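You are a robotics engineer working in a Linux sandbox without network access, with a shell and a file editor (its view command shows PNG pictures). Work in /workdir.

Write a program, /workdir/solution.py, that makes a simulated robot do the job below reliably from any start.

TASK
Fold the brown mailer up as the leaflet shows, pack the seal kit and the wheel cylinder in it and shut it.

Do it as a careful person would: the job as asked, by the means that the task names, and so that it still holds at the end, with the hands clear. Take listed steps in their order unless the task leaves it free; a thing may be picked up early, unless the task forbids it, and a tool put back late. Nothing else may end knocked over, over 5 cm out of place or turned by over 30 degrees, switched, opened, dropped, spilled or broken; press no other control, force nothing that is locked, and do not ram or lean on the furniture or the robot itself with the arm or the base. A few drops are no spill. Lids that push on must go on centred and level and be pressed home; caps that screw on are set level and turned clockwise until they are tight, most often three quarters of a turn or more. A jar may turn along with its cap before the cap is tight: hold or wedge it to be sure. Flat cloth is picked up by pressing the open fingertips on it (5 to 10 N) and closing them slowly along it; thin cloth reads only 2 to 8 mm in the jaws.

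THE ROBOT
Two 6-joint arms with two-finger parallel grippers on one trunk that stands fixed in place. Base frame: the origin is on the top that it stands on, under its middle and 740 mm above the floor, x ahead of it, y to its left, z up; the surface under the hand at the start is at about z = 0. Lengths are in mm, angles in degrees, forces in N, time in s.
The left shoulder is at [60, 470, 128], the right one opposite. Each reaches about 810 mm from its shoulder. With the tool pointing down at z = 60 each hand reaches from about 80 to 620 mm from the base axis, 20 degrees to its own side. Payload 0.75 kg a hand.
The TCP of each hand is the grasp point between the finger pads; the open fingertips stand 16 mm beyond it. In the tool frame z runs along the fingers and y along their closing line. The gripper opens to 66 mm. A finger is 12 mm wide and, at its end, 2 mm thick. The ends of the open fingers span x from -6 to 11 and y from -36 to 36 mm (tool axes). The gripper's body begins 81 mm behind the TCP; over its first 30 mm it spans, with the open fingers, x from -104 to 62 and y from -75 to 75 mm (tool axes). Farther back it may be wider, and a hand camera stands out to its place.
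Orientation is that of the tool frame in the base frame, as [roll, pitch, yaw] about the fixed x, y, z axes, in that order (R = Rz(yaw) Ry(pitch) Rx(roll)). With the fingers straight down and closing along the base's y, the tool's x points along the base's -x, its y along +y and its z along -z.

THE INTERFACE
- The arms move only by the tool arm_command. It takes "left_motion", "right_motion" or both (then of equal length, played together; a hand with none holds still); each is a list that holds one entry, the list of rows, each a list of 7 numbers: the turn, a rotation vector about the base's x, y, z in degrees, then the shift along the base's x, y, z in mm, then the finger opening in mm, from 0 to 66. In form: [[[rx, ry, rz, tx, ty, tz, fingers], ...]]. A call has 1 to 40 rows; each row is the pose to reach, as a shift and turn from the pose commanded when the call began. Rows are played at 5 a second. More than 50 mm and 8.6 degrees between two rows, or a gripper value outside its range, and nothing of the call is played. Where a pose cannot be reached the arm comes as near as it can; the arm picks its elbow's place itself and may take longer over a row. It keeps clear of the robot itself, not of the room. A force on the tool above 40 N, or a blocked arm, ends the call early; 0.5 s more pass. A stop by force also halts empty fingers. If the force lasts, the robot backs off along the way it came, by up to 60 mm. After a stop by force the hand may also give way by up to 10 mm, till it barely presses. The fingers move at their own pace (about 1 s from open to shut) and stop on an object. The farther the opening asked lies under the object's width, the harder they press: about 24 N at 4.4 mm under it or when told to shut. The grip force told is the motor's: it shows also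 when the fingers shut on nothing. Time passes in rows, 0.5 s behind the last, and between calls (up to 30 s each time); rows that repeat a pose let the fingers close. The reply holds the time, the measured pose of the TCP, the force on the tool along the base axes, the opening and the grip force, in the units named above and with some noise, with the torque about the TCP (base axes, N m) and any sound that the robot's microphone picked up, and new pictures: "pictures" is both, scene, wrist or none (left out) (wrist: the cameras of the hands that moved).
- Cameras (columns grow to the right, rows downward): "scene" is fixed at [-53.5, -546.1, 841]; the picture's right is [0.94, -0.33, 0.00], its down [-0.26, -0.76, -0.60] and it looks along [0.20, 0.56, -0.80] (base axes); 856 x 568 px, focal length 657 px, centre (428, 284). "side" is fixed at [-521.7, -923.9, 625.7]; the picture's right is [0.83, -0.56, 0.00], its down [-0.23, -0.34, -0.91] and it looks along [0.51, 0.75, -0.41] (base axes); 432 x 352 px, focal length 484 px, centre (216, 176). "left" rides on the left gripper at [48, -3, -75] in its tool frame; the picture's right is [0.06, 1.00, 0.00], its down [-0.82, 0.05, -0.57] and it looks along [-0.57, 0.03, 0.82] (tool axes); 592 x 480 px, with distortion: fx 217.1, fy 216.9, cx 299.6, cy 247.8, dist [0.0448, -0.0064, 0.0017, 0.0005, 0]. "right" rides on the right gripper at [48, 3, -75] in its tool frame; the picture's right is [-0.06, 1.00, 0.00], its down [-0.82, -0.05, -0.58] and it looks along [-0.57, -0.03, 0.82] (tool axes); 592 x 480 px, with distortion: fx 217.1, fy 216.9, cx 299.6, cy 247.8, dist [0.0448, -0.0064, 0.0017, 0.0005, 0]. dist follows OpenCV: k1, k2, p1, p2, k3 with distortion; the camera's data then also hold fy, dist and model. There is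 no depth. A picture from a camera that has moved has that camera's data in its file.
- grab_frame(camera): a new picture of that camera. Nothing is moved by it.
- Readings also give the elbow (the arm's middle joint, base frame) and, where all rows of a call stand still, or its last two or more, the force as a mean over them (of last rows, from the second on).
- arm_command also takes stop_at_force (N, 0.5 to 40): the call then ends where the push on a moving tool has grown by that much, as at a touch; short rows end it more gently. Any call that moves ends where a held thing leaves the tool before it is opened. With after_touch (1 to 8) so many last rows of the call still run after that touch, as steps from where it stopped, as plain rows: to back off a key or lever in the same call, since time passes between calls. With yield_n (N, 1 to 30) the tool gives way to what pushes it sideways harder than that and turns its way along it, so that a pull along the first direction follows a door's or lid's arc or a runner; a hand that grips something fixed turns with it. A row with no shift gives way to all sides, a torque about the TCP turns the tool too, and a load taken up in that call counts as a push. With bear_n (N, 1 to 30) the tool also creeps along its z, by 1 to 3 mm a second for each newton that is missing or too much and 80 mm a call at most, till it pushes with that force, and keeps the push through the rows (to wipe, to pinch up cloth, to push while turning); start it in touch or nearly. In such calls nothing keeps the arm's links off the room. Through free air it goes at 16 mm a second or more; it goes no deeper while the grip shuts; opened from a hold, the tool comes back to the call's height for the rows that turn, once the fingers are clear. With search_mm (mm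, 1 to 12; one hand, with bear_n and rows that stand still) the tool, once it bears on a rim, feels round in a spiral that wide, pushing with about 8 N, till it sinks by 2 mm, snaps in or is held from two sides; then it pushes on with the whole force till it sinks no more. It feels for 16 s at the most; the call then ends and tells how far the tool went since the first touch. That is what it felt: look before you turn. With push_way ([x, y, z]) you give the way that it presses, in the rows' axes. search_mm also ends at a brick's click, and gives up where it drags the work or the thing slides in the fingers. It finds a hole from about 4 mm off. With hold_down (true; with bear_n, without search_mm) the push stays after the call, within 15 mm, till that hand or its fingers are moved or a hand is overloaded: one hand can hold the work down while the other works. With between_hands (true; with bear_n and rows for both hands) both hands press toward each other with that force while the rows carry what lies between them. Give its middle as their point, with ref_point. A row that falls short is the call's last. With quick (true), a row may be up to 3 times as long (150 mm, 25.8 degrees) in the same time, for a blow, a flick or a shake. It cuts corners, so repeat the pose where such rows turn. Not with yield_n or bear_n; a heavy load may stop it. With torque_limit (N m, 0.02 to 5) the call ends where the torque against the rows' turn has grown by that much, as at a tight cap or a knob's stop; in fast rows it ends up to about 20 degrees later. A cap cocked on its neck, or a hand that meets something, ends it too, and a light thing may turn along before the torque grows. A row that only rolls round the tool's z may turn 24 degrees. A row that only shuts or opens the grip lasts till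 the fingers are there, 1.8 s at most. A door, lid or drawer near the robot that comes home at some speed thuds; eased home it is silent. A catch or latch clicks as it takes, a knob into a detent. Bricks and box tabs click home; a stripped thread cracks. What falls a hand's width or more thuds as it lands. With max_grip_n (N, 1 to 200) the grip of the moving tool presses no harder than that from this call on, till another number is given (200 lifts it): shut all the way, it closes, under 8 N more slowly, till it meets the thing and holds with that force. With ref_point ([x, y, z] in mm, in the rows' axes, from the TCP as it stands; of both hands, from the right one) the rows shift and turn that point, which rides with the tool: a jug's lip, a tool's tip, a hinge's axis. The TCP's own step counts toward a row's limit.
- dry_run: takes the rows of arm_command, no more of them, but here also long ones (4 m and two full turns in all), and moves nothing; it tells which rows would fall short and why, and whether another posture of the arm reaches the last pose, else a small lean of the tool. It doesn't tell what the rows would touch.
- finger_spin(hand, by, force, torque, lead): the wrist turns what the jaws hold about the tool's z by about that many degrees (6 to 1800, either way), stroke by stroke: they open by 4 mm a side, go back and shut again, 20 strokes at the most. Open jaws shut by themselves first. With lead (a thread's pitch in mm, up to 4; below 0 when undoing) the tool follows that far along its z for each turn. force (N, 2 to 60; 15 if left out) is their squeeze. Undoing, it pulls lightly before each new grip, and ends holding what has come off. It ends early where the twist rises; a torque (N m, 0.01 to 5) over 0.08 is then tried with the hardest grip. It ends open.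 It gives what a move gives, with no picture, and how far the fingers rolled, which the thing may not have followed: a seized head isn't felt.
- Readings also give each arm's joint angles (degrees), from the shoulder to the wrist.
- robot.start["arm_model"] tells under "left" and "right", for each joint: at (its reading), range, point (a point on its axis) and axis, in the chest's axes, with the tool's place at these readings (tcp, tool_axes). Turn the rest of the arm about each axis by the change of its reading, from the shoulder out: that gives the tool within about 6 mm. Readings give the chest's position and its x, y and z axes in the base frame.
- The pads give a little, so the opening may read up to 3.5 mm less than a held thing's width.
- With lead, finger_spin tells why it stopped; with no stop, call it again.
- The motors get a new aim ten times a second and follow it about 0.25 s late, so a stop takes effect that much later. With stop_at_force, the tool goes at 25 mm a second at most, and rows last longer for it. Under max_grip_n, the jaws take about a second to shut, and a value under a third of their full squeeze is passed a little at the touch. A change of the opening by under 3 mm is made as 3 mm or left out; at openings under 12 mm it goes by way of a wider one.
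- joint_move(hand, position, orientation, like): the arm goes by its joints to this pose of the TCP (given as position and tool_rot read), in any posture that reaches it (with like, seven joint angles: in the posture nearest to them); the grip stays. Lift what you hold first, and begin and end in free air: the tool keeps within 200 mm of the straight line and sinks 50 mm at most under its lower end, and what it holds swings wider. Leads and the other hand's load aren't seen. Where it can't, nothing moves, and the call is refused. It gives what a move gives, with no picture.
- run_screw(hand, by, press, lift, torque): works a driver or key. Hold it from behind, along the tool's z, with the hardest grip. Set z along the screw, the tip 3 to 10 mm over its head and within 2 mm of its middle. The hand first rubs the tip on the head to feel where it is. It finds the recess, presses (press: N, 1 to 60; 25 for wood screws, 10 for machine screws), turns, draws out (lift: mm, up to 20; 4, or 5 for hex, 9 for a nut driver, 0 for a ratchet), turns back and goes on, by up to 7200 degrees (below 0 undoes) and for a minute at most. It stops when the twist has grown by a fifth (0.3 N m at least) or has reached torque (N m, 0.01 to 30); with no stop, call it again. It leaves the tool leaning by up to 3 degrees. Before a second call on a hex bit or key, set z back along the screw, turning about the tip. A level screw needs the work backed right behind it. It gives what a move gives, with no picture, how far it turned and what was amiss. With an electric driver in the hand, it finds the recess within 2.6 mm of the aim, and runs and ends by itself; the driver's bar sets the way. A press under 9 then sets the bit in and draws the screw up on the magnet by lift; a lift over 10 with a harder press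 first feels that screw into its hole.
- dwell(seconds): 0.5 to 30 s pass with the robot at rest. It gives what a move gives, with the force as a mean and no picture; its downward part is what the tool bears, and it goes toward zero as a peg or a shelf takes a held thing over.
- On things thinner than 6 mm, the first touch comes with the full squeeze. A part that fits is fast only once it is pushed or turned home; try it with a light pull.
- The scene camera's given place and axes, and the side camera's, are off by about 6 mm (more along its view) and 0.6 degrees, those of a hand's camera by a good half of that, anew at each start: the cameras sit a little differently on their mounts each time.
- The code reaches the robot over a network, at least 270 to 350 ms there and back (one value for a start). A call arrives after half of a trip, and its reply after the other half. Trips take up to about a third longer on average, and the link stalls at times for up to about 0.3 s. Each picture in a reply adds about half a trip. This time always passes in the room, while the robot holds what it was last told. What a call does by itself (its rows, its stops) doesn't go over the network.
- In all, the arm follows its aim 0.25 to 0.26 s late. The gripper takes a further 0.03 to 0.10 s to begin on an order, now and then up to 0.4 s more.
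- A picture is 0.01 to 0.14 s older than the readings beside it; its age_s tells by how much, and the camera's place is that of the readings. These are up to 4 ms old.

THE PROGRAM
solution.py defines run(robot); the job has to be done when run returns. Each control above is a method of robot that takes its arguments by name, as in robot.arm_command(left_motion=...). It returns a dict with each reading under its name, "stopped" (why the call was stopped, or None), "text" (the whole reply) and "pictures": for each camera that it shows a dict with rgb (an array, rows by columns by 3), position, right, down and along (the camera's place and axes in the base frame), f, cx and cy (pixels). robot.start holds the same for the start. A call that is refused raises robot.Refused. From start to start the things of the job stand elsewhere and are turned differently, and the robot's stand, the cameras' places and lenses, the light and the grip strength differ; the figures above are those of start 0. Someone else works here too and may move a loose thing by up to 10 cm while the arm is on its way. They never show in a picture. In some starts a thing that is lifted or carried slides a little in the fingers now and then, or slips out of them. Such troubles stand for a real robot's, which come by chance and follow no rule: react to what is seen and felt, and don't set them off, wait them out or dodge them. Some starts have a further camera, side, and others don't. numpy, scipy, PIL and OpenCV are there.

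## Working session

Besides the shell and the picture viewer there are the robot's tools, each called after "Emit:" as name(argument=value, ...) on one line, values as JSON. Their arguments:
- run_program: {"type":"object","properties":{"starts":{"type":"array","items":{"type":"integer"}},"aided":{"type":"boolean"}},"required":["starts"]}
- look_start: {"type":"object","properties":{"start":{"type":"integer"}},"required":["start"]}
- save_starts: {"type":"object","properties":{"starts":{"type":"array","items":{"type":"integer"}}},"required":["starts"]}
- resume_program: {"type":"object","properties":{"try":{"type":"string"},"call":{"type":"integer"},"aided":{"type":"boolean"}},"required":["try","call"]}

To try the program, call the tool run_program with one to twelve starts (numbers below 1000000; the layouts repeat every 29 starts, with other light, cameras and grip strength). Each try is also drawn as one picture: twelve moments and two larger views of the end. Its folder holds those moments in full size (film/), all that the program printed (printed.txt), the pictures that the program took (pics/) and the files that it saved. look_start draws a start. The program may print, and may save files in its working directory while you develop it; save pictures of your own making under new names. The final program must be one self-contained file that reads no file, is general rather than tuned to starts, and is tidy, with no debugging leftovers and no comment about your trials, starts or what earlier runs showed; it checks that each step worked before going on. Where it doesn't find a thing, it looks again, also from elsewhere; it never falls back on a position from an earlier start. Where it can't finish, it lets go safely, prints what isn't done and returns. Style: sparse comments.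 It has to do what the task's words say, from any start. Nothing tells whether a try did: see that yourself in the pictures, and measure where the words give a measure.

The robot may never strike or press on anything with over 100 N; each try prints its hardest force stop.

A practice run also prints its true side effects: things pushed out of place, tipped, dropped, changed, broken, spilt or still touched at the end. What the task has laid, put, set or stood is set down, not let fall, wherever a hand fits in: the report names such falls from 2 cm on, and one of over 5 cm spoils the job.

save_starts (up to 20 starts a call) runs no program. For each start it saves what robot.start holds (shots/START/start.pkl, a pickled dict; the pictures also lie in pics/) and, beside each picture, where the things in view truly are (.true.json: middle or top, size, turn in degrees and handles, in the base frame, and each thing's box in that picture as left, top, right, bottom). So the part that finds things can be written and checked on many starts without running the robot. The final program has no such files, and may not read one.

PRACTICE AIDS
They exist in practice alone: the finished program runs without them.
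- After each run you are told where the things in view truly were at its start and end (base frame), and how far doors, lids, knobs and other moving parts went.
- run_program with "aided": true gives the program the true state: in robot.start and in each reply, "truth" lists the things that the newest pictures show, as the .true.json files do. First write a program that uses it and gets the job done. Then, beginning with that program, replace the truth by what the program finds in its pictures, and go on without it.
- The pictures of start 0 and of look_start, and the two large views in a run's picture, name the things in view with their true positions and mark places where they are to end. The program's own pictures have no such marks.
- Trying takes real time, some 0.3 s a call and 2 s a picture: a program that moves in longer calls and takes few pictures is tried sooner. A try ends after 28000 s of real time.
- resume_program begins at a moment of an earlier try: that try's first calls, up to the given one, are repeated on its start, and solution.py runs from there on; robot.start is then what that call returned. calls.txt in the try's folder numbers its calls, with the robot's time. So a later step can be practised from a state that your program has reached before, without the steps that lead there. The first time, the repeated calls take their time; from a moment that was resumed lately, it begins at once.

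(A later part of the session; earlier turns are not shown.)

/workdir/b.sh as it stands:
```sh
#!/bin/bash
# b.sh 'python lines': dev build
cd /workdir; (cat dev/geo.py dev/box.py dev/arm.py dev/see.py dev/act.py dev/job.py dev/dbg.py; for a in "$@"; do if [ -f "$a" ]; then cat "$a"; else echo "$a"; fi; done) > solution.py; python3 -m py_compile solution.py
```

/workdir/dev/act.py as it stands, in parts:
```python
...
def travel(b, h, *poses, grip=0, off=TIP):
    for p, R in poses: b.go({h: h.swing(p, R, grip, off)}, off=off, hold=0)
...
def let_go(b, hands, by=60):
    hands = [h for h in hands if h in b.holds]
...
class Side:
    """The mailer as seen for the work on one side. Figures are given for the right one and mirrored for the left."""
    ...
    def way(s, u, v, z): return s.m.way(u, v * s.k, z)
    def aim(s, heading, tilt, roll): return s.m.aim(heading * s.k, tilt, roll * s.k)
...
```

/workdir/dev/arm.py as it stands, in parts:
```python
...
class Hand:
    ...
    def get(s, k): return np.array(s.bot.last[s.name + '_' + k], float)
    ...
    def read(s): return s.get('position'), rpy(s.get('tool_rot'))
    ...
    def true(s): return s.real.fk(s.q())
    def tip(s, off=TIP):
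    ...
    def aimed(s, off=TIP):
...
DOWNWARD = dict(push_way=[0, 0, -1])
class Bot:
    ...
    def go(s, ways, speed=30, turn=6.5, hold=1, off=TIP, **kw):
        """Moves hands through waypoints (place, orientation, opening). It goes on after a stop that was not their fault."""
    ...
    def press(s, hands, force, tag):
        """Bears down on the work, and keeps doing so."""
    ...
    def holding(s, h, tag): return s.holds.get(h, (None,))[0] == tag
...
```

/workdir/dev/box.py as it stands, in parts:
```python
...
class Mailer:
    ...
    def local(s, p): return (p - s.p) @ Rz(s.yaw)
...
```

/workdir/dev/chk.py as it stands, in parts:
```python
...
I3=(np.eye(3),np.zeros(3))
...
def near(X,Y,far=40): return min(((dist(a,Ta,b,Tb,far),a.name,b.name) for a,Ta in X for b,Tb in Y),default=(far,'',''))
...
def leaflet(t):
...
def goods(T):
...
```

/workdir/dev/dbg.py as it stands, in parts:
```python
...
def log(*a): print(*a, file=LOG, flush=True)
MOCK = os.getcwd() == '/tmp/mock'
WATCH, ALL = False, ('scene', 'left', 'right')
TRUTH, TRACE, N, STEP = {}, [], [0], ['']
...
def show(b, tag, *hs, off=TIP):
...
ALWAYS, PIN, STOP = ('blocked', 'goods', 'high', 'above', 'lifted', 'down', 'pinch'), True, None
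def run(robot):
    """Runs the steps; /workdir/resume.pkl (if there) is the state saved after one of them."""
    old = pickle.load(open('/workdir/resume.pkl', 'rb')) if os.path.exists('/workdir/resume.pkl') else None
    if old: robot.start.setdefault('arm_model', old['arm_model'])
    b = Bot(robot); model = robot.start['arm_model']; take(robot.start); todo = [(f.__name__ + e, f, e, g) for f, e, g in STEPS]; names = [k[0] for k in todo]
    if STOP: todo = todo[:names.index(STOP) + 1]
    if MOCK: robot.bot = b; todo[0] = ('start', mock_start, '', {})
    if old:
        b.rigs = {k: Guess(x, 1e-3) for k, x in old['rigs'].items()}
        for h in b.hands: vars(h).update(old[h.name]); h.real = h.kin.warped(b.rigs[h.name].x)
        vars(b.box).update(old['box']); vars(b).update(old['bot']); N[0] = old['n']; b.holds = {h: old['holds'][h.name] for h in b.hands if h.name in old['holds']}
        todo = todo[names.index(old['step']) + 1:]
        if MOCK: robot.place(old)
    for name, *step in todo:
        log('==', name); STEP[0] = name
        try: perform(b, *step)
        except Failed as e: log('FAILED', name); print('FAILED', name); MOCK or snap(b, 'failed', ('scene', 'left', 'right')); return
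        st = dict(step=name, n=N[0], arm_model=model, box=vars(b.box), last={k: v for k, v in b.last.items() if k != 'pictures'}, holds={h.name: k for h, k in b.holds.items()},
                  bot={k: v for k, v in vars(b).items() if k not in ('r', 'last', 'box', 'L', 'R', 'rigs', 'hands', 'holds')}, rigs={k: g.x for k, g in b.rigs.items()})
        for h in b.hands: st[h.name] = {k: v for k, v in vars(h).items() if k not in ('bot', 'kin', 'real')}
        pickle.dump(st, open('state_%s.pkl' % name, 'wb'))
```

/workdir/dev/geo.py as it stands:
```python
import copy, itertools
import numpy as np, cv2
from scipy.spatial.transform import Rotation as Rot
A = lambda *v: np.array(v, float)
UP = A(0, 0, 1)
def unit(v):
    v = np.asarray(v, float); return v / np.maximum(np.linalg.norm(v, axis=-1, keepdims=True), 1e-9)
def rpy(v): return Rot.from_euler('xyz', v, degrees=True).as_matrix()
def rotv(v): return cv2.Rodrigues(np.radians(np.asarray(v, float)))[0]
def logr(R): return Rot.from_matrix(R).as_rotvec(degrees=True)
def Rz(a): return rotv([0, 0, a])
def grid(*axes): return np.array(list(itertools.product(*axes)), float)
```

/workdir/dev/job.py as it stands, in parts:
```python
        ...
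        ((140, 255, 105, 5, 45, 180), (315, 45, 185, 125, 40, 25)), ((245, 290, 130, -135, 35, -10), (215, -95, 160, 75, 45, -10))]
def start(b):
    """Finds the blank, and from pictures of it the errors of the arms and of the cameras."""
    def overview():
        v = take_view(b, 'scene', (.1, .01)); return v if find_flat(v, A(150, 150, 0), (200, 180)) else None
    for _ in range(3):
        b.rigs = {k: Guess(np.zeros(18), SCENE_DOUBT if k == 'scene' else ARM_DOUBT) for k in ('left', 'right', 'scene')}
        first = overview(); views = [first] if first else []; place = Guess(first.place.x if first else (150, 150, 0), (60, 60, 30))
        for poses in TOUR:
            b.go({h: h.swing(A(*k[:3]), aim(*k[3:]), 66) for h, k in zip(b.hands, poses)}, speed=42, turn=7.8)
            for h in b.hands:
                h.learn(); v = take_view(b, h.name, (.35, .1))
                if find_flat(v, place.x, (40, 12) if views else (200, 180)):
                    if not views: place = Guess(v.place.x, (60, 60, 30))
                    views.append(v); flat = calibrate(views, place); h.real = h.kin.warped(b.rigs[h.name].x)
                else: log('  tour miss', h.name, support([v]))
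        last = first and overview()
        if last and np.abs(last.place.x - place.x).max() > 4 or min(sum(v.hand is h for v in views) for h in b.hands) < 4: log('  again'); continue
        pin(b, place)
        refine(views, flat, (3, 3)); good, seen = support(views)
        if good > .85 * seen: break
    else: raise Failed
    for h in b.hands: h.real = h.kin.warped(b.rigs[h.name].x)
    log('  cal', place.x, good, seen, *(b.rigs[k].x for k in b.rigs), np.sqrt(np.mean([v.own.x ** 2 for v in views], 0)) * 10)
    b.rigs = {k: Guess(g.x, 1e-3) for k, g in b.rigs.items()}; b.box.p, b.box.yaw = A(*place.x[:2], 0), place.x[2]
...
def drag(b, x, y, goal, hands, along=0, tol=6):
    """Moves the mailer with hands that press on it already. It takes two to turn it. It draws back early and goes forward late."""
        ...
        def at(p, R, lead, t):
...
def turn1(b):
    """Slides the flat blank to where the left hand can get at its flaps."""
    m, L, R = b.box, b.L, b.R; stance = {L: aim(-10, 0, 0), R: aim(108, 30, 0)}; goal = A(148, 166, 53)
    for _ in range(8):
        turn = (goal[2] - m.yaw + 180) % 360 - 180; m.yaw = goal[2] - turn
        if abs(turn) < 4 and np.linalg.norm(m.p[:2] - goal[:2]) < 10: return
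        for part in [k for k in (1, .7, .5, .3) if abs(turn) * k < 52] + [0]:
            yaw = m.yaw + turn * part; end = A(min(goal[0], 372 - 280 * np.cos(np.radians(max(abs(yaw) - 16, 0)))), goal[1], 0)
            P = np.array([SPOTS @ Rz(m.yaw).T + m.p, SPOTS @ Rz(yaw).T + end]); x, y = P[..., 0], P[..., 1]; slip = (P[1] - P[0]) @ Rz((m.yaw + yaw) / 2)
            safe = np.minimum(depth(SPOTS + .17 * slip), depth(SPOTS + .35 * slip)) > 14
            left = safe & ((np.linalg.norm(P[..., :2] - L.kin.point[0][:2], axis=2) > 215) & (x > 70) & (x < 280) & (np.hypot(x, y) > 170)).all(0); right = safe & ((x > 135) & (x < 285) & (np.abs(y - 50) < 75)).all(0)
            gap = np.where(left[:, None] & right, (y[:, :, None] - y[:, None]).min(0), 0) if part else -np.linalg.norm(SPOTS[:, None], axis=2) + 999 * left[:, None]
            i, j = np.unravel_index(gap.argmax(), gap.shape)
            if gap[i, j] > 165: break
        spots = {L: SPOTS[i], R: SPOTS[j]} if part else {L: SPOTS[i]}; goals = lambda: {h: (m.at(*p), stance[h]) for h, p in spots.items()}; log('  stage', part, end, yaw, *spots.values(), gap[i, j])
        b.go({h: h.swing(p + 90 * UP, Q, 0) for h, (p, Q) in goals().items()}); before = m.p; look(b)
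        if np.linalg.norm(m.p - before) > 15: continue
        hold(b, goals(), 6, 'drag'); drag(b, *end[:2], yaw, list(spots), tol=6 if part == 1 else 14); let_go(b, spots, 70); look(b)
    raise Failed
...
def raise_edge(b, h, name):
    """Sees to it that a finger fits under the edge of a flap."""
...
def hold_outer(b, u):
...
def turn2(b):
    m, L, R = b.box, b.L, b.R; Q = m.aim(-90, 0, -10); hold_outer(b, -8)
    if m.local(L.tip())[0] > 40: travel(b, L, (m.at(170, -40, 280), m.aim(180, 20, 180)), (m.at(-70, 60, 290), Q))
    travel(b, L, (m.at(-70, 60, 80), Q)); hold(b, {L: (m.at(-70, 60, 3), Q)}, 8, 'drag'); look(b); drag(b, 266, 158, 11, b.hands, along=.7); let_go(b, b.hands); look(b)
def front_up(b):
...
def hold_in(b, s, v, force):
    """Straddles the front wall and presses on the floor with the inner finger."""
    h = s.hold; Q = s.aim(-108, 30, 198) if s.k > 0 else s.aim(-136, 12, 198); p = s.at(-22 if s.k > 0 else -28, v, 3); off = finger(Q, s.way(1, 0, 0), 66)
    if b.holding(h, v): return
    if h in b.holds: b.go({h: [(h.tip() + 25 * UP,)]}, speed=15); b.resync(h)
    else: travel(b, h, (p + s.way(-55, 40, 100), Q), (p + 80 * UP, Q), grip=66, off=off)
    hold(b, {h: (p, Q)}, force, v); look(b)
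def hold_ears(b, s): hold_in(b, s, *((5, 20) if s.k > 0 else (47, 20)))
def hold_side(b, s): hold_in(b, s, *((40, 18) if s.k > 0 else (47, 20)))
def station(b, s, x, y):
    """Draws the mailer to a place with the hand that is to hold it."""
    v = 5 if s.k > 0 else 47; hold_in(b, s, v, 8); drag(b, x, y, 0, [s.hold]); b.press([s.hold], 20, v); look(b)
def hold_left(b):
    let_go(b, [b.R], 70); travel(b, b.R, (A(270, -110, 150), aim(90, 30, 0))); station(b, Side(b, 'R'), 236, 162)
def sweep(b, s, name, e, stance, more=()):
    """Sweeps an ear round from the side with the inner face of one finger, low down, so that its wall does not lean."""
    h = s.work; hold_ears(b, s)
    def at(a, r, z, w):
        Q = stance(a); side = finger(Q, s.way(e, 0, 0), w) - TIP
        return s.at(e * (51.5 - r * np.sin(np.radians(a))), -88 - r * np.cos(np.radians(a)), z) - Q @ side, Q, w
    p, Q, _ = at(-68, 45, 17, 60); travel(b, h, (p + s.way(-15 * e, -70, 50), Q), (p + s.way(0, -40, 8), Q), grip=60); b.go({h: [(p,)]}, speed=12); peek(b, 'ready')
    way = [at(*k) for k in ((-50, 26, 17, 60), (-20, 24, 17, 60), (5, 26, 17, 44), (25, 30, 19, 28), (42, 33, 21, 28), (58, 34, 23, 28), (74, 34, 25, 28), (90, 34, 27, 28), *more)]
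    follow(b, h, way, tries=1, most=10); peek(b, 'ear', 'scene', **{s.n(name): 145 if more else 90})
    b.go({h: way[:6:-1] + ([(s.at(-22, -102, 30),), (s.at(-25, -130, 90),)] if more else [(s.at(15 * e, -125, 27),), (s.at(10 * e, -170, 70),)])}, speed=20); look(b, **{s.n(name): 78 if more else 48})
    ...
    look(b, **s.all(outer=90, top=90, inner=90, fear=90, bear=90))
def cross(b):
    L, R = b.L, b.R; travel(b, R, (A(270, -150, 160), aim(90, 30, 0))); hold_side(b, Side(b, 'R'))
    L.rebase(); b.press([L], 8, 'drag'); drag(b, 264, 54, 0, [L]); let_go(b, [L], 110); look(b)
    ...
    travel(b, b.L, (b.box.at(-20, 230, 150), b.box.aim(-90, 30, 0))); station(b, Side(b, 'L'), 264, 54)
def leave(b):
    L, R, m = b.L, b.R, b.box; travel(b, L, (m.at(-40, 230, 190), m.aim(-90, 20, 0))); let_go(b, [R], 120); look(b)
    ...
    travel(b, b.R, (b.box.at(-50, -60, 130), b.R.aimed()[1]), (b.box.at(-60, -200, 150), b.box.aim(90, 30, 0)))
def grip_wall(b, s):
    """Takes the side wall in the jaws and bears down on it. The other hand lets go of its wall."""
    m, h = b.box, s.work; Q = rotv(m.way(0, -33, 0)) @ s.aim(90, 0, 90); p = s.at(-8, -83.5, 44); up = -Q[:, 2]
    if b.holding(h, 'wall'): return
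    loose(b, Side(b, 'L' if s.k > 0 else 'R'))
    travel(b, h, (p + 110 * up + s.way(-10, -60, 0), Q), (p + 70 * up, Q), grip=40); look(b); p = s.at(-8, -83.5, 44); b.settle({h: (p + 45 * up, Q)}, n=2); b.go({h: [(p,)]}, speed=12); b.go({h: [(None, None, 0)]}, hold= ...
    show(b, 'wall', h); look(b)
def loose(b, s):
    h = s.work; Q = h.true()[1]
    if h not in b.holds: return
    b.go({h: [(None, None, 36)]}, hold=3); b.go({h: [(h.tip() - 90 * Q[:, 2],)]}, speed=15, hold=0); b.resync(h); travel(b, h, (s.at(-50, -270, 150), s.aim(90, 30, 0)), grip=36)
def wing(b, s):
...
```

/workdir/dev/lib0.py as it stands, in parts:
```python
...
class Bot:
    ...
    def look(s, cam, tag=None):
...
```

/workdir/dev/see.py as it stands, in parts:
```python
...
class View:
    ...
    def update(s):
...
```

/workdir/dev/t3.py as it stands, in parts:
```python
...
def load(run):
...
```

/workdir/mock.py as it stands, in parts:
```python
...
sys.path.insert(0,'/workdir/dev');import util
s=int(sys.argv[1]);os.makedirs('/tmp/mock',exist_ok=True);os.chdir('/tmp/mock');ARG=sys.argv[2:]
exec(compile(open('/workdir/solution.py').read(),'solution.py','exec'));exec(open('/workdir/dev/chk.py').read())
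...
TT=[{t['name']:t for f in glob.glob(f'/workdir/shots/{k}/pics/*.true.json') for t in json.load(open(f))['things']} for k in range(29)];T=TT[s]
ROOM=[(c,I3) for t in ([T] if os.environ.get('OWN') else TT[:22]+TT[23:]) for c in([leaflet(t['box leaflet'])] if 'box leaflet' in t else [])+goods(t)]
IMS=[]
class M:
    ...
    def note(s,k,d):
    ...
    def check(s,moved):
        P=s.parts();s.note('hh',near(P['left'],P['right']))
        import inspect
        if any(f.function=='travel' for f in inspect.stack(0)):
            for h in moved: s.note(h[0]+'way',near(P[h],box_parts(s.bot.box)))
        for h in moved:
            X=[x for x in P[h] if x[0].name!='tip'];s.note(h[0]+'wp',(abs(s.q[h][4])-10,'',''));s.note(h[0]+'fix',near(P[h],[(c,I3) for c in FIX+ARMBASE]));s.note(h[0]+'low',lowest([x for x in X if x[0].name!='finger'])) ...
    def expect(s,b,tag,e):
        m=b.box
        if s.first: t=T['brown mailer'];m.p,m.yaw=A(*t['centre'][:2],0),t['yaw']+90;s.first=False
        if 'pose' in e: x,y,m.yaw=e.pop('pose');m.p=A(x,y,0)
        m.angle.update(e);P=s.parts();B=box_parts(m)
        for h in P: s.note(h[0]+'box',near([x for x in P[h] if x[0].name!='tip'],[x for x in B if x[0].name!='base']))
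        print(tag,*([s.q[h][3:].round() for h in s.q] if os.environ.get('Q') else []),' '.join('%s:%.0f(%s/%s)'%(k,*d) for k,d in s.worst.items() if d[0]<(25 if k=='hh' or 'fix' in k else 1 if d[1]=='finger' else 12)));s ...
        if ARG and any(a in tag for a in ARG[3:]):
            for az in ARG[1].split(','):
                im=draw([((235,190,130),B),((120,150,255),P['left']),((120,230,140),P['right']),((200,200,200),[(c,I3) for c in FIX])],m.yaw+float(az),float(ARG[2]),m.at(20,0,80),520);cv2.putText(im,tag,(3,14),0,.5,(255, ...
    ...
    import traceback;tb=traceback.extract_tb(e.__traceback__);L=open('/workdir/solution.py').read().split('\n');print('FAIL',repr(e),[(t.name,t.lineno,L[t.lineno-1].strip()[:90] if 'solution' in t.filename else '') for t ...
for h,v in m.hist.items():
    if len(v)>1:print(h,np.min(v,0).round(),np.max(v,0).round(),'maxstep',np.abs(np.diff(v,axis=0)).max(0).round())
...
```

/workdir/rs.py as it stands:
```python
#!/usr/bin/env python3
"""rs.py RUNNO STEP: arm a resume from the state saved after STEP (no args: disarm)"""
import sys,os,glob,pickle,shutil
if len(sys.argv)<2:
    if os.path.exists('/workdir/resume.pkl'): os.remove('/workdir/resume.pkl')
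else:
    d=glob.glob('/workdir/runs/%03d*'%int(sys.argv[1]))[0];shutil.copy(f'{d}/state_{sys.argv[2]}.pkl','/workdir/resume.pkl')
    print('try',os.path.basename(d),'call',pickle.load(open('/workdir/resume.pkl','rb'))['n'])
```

```bash
cd /workdir; cat > dev/ed.py <<'E'
"""tiny edit helper: from ed import *; f('dev/job.py'); rep(a,b); cut(start,end,new); done()"""
S={};cur=[None]
def f(p):
    cur[0]='/workdir/'+p
    if cur[0] not in S: S[cur[0]]=open(cur[0]).read()
def rep(a,b,all=False):
    s=S[cur[0]];assert a in s,'missing: '+a
    assert all or s.count(a)==1,'ambiguous: '+a
    S[cur[0]]=s.replace(a,b)
def cut(a,z,new):
    """replace from the start of a up to (not including) z"""
    s=S[cur[0]];i=s.index(a);j=s.index(z,i+1) if z else len(s);S[cur[0]]=s[:i]+new+s[j:]
def add(new): S[cur[0]]+=new
def done():
    for p,s in S.items(): open(p,'w').write(s)
E
cd dev; python3 - <<'E'
from ed import *
f('dev/job.py')
rep("def start(b):","STATIONS = dict(back=(148, 166, 53), front=(266, 158, 11), R=(236, 162, 8), L=(264, 58, 0))\ndef start(b):")
rep("goal = A(148, 166, 53)","goal = A(*STATIONS['back'])")
rep("drag(b, 266, 158, 11, b.hands","drag(b, *STATIONS['front'], b.hands")
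cut("def station(b","def sweep","""def hold_left(b):
    s = Side(b, 'R'); hold_outer(b, 6); hold_in(b, s, 5, 8); drag(b, *STATIONS['R'], b.hands); b.press([b.L], 20, 5)
    let_go(b, [b.R], 70); travel(b, b.R, (A(270, -110, 150), aim(90, 30, 0))); look(b)
""")
cut("def cross(b","def leave","""def carry(b, s, x, y, yaw):
    \"\"\"Slides the tray to a place by its finished side wall.\"\"\"
    m, h = b.box, s.work; grip_wall(b, s, 3)
    for _ in range(4):
        if abs(yaw - m.yaw) < 2.5 and np.linalg.norm(A(x, y, 0) - m.p) < 6: break
        p, Q = h.aimed(); step = A(x, y, 0) + Rz(yaw) @ m.local(h.tip()) - h.tip(); before = A(*m.p[:2], m.yaw)
        b.go({h: [(p + step, Rz(yaw - m.yaw) @ Q)]}, speed=12, turn=3, bear_n=3, **DOWNWARD); show(b, 'carried', h); look(b, place=A(x, y, yaw), was=before)
    loose(b, s); look(b)
def cross(b):
    let_go(b, [b.L], 110); travel(b, b.L, (b.box.at(-30, 120, 190), b.L.aimed()[1]), grip=66); carry(b, Side(b, 'R'), *STATIONS['L'])
def flip_left(b): raise_edge(b, b.L, 'innerL')
def hold_right(b):
    travel(b, b.L, (b.box.at(-20, 230, 150), b.box.aim(-90, 30, 0))); hold_ears(b, Side(b, 'L'))
""")
rep("def grip_wall(b, s):","def grip_wall(b, s, force=12):")
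rep("b.press([h], 12, 'wall')","b.press([h], force, 'wall')")
rep("    if h not in b.holds: return\n","    if not b.holding(h, 'wall'): return\n")
rep("    else: travel(b, h, (p + s.way(-55, 40, 100), Q), (p + 80 * UP, Q), grip=66, off=off)","    else: travel(b, h, (p + s.way(-75, 40, 100), Q), (p + 80 * UP, Q), grip=66, off=off)")
f('mock.py')
rep("        print(tag,*(","""        if os.environ.get('SUM'):
            for k,d in s.worst.items():
                if k[1:] not in('box',) and d[0]<dict(h=22,fix=20,wp=8,way=6,low=8,room=10)[k[1:]]: SUM[tag.split(':')[0]+' '+k]=min(SUM.get(tag.split(':')[0]+' '+k,(99,)),d)
            s.worst={};return
        print(tag,*(""")
rep("IMS=[]","IMS=[];SUM={}\nif os.environ.get('ST'): STATIONS.update(eval('dict(%s)'%os.environ['ST']))\nif os.environ.get('STOP'): STOP=os.environ['STOP']\n_log=log\ndef log(*a):\n    _log(*a)\n    if a[0]=='UNREACHABLE': k=STEP[0]+' UNR'+a[1][0];SUM[k]=min(SUM.get(k,(0,)),(-a[4],'',''))")
rep("for h,v in m.hist.items():","print('; '.join('%s %.0f%s'%(k,d[0],'(%s/%s)'%d[1:] if d[1] else '') for k,d in SUM.items()))\nfor h,v in m.hist.items():")
rep("os.makedirs('/tmp/mock',exist_ok=True);os.chdir('/tmp/mock')","D='/tmp/mock'+os.environ.get('J','');os.makedirs(D,exist_ok=True);os.chdir(D)")
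f('dev/dbg.py')
rep("os.getcwd() == '/tmp/mock'","os.getcwd().startswith('/tmp/mock')")
done()
E
cd ..; ./b.sh 'look = true_look'; t() { echo "$1: $(J=$2 SUM=1 ST="$1" ./mock.py 6 2>&1 | head -2 | tr '\n' ' ')"; }; (t "R=(236,162,8),L=(264,58,0)" a & t "R=(236,162,0),L=(264,58,-8)" b; wait; t "R=(236,162,14),L=(264,45,0)" a & t "R=(250,162,4),L=(250,58,-4)" b; wait)
```

```text
R=(236,162,8),L=(264,58,0): mock ok turn1 rroom -3(rail/leaflet); flips lwp 6; flips lfix 20(rail/polefoot); back_up rroom 8(body/leaflet); back_up lroom -4(block/leaflet); back_over lway 1(tip/tuck); back_over lroom -15(block/leaflet); turn2 rroom -9(rail/leaflet); front_up rroom 2(rail/leaflet); front_over lfix 9(block/pole); hold_left rroom 6(rail/leaflet); ear_b1R rroom -8(rail/leaflet); ear_b2R hh 11(cam/rail); ear_fR rwp 5; back_uprightR rroom -7(rail/leaflet); cross rfix -5(block/pole); ear_b2L hh 17(rail/cam); side_overL hh 19(rail/cam); pack rway 4(rail/tuck); wingL rfix 18(block/pole); tuck_down rfix 17(block/pole) 
R=(236,162,0),L=(264,58,-8): mock ok turn1 rroom -3(rail/leaflet); flips lwp 6; flips lfix 20(rail/polefoot); back_up rroom 8(body/leaflet); back_up lroom -4(block/leaflet); back_over lway 1(tip/tuck); back_over lroom -15(block/leaflet); turn2 rroom -9(rail/leaflet); front_up rroom 2(rail/leaflet); front_over lfix 9(block/pole); hold_left rroom 7(rail/leaflet); ear_b1R rwp 7; ear_b2R hh 14(cam/rail); ear_fR UNRr -1; ear_fR rwp -4; ear_fR rroom 7(cam/goods); back_uprightR rwp 1; back_uprightR rroom 7(rail/leaflet); cross rfix -17(block/pole); ear_b1L lroom 1(rail/leaflet); ear_b2L lwp 2; ear_b2L hh 16(rail/cam); side_overL hh 19(rail/cam); pack rway 1(rail/tuck); wingR rwp 4; wingL rfix 2(block/pole); tuck_down rfix 8(block/pole) 
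R=(236,162,14),L=(264,45,0): mock ok turn1 rroom -3(rail/leaflet); flips lwp 6; flips lfix 20(rail/polefoot); back_up rroom 8(body/leaflet); back_up lroom -4(block/leaflet); back_over lway 1(tip/tuck); back_over lroom -15(block/leaflet); turn2 rroom -9(rail/leaflet); front_up rroom 2(rail/leaflet); front_over lfix 9(block/pole); hold_left rroom 3(rail/leaflet); ear_b1R rroom -22(rail/leaflet); ear_b2R rwp 6; ear_b2R hh 8(cam/rail); back_uprightR rroom -16(rail/leaflet); side_upR rroom 1(rail/leaflet); cross rfix 13(block/pole); ear_b2L hh 17(rail/cam); side_overL hh 19(rail/cam); pack rway 4(rail/tuck); tuck_down rfix 17(block/pole) 
R=(250,162,4),L=(250,58,-4): mock ok turn1 rroom -3(rail/leaflet); flips lwp 6; flips lfix 20(rail/polefoot); back_up rroom 8(body/leaflet); back_up lroom -4(block/leaflet); back_over lway 1(tip/tuck); back_over lroom -15(block/leaflet); turn2 rroom -9(rail/leaflet); front_up rroom 2(rail/leaflet); front_over lfix 9(block/pole); hold_left rroom 8(rail/leaflet); ear_b1R rroom -5(rail/leaflet); ear_b2R hh 14(cam/rail); ear_fR rwp 2; back_uprightR rwp 7; back_uprightR rroom -10(rail/leaflet); cross rfix -0(block/pole); ear_b2L lwp 6; ear_b2L hh 16(rail/cam); side_overL hh 19(rail/cam); pack rway 1(rail/tuck); wingR rwp 7; wingL rfix 3(block/pole); tuck_down rfix 1(block/pole) 
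```

```bash
cd /workdir/dev; python3 - <<'E'
from ed import *
f('dev/job.py')
rep("def grip_wall(b, s, force=12):","def grip_wall(b, s, force=12, lean=33):")
rep("Q = rotv(m.way(0, -33, 0)) @","Q = rotv(m.way(0, -lean, 0)) @")
rep("grip_wall(b, s, 3)","grip_wall(b, s, 3, 16)")
f('mock.py')
rep("ROOM=[(c,I3) for t in ([T] if os.environ.get('OWN') else TT[:22]+TT[23:]) for c in([leaflet(t['box leaflet'])] if 'box leaflet' in t else [])+goods(t)]",
"ROOM=[];HIT={}\nfor k,t in enumerate(TT):\n    if t is T or not os.environ.get('OWN'):\n        for c in([leaflet(t['box leaflet'])] if 'box leaflet' in t else [])+goods(t): c.name=c.name[0]+str(k);ROOM.append((c,I3))")
rep(";s.note(h[0]+'room',near(X[2:],ROOM,25))","""
            for r in ROOM:
                d=near(X[2:],[r],25)[0]
                if d<6 and STEP[0]!='pack': D=HIT.setdefault(STEP[0]+' '+h[0],{});D[r[0].name]=min(D.get(r[0].name,99),round(d))""")
rep("for h,v in m.hist.items():","print('; '.join(k+' '+','.join('%s:%d'%x for x in D.items()) for k,D in HIT.items()))\nfor h,v in m.hist.items():")
done()
E
cd ..; ./b.sh 'look = true_look'; time SUM=1 ./mock.py 6 | head -3; python3 - <<'E'
import glob,json
for k in range(29):
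    T={t['name']:t for f in glob.glob(f'/workdir/shots/{k}/pics/*.true.json') for t in json.load(open(f))['things']};t=T.get('box leaflet')
    if t and t['centre'][0]<525: print(k,t['centre'],t['yaw'],t['size'],end=' | ')
E
```

```text
mock ok
flips lwp 6; flips lfix 20(rail/polefoot); back_over lway 1(tip/tuck); front_over lfix 9(block/pole); ear_b2R hh 11(cam/rail); ear_fR rwp 5; ear_b2L hh 17(rail/cam); side_overL hh 19(rail/cam); pack rway 4(rail/tuck); wingL rfix 18(block/pole); tuck_down rfix 17(block/pole)
turn1 r l11:-3; back_up l l2:-4,l14:-4,l24:-2,l27:1,l10:3; back_over l l14:-15,l24:0; turn2 r l11:-9; front_up r l11:2; hold_left r g22:3; ear_b1R r l11:-8,g22:4; ear_fR r g22:0; back_uprightR r l11:-7
2 [489.0, 133.0, 133.0] -90.0 [420.0, 193.0, 265.0] | 11 [493.0, 187.0, 133.0] -108.0 [420.0, 193.0, 265.0] | 
real	0m36.323s
user	0m36.359s
sys	0m0.133s
```

```bash
cd /workdir; ./rs.py; ./b.sh 'look = true_look'
```

```text
(no output)
```

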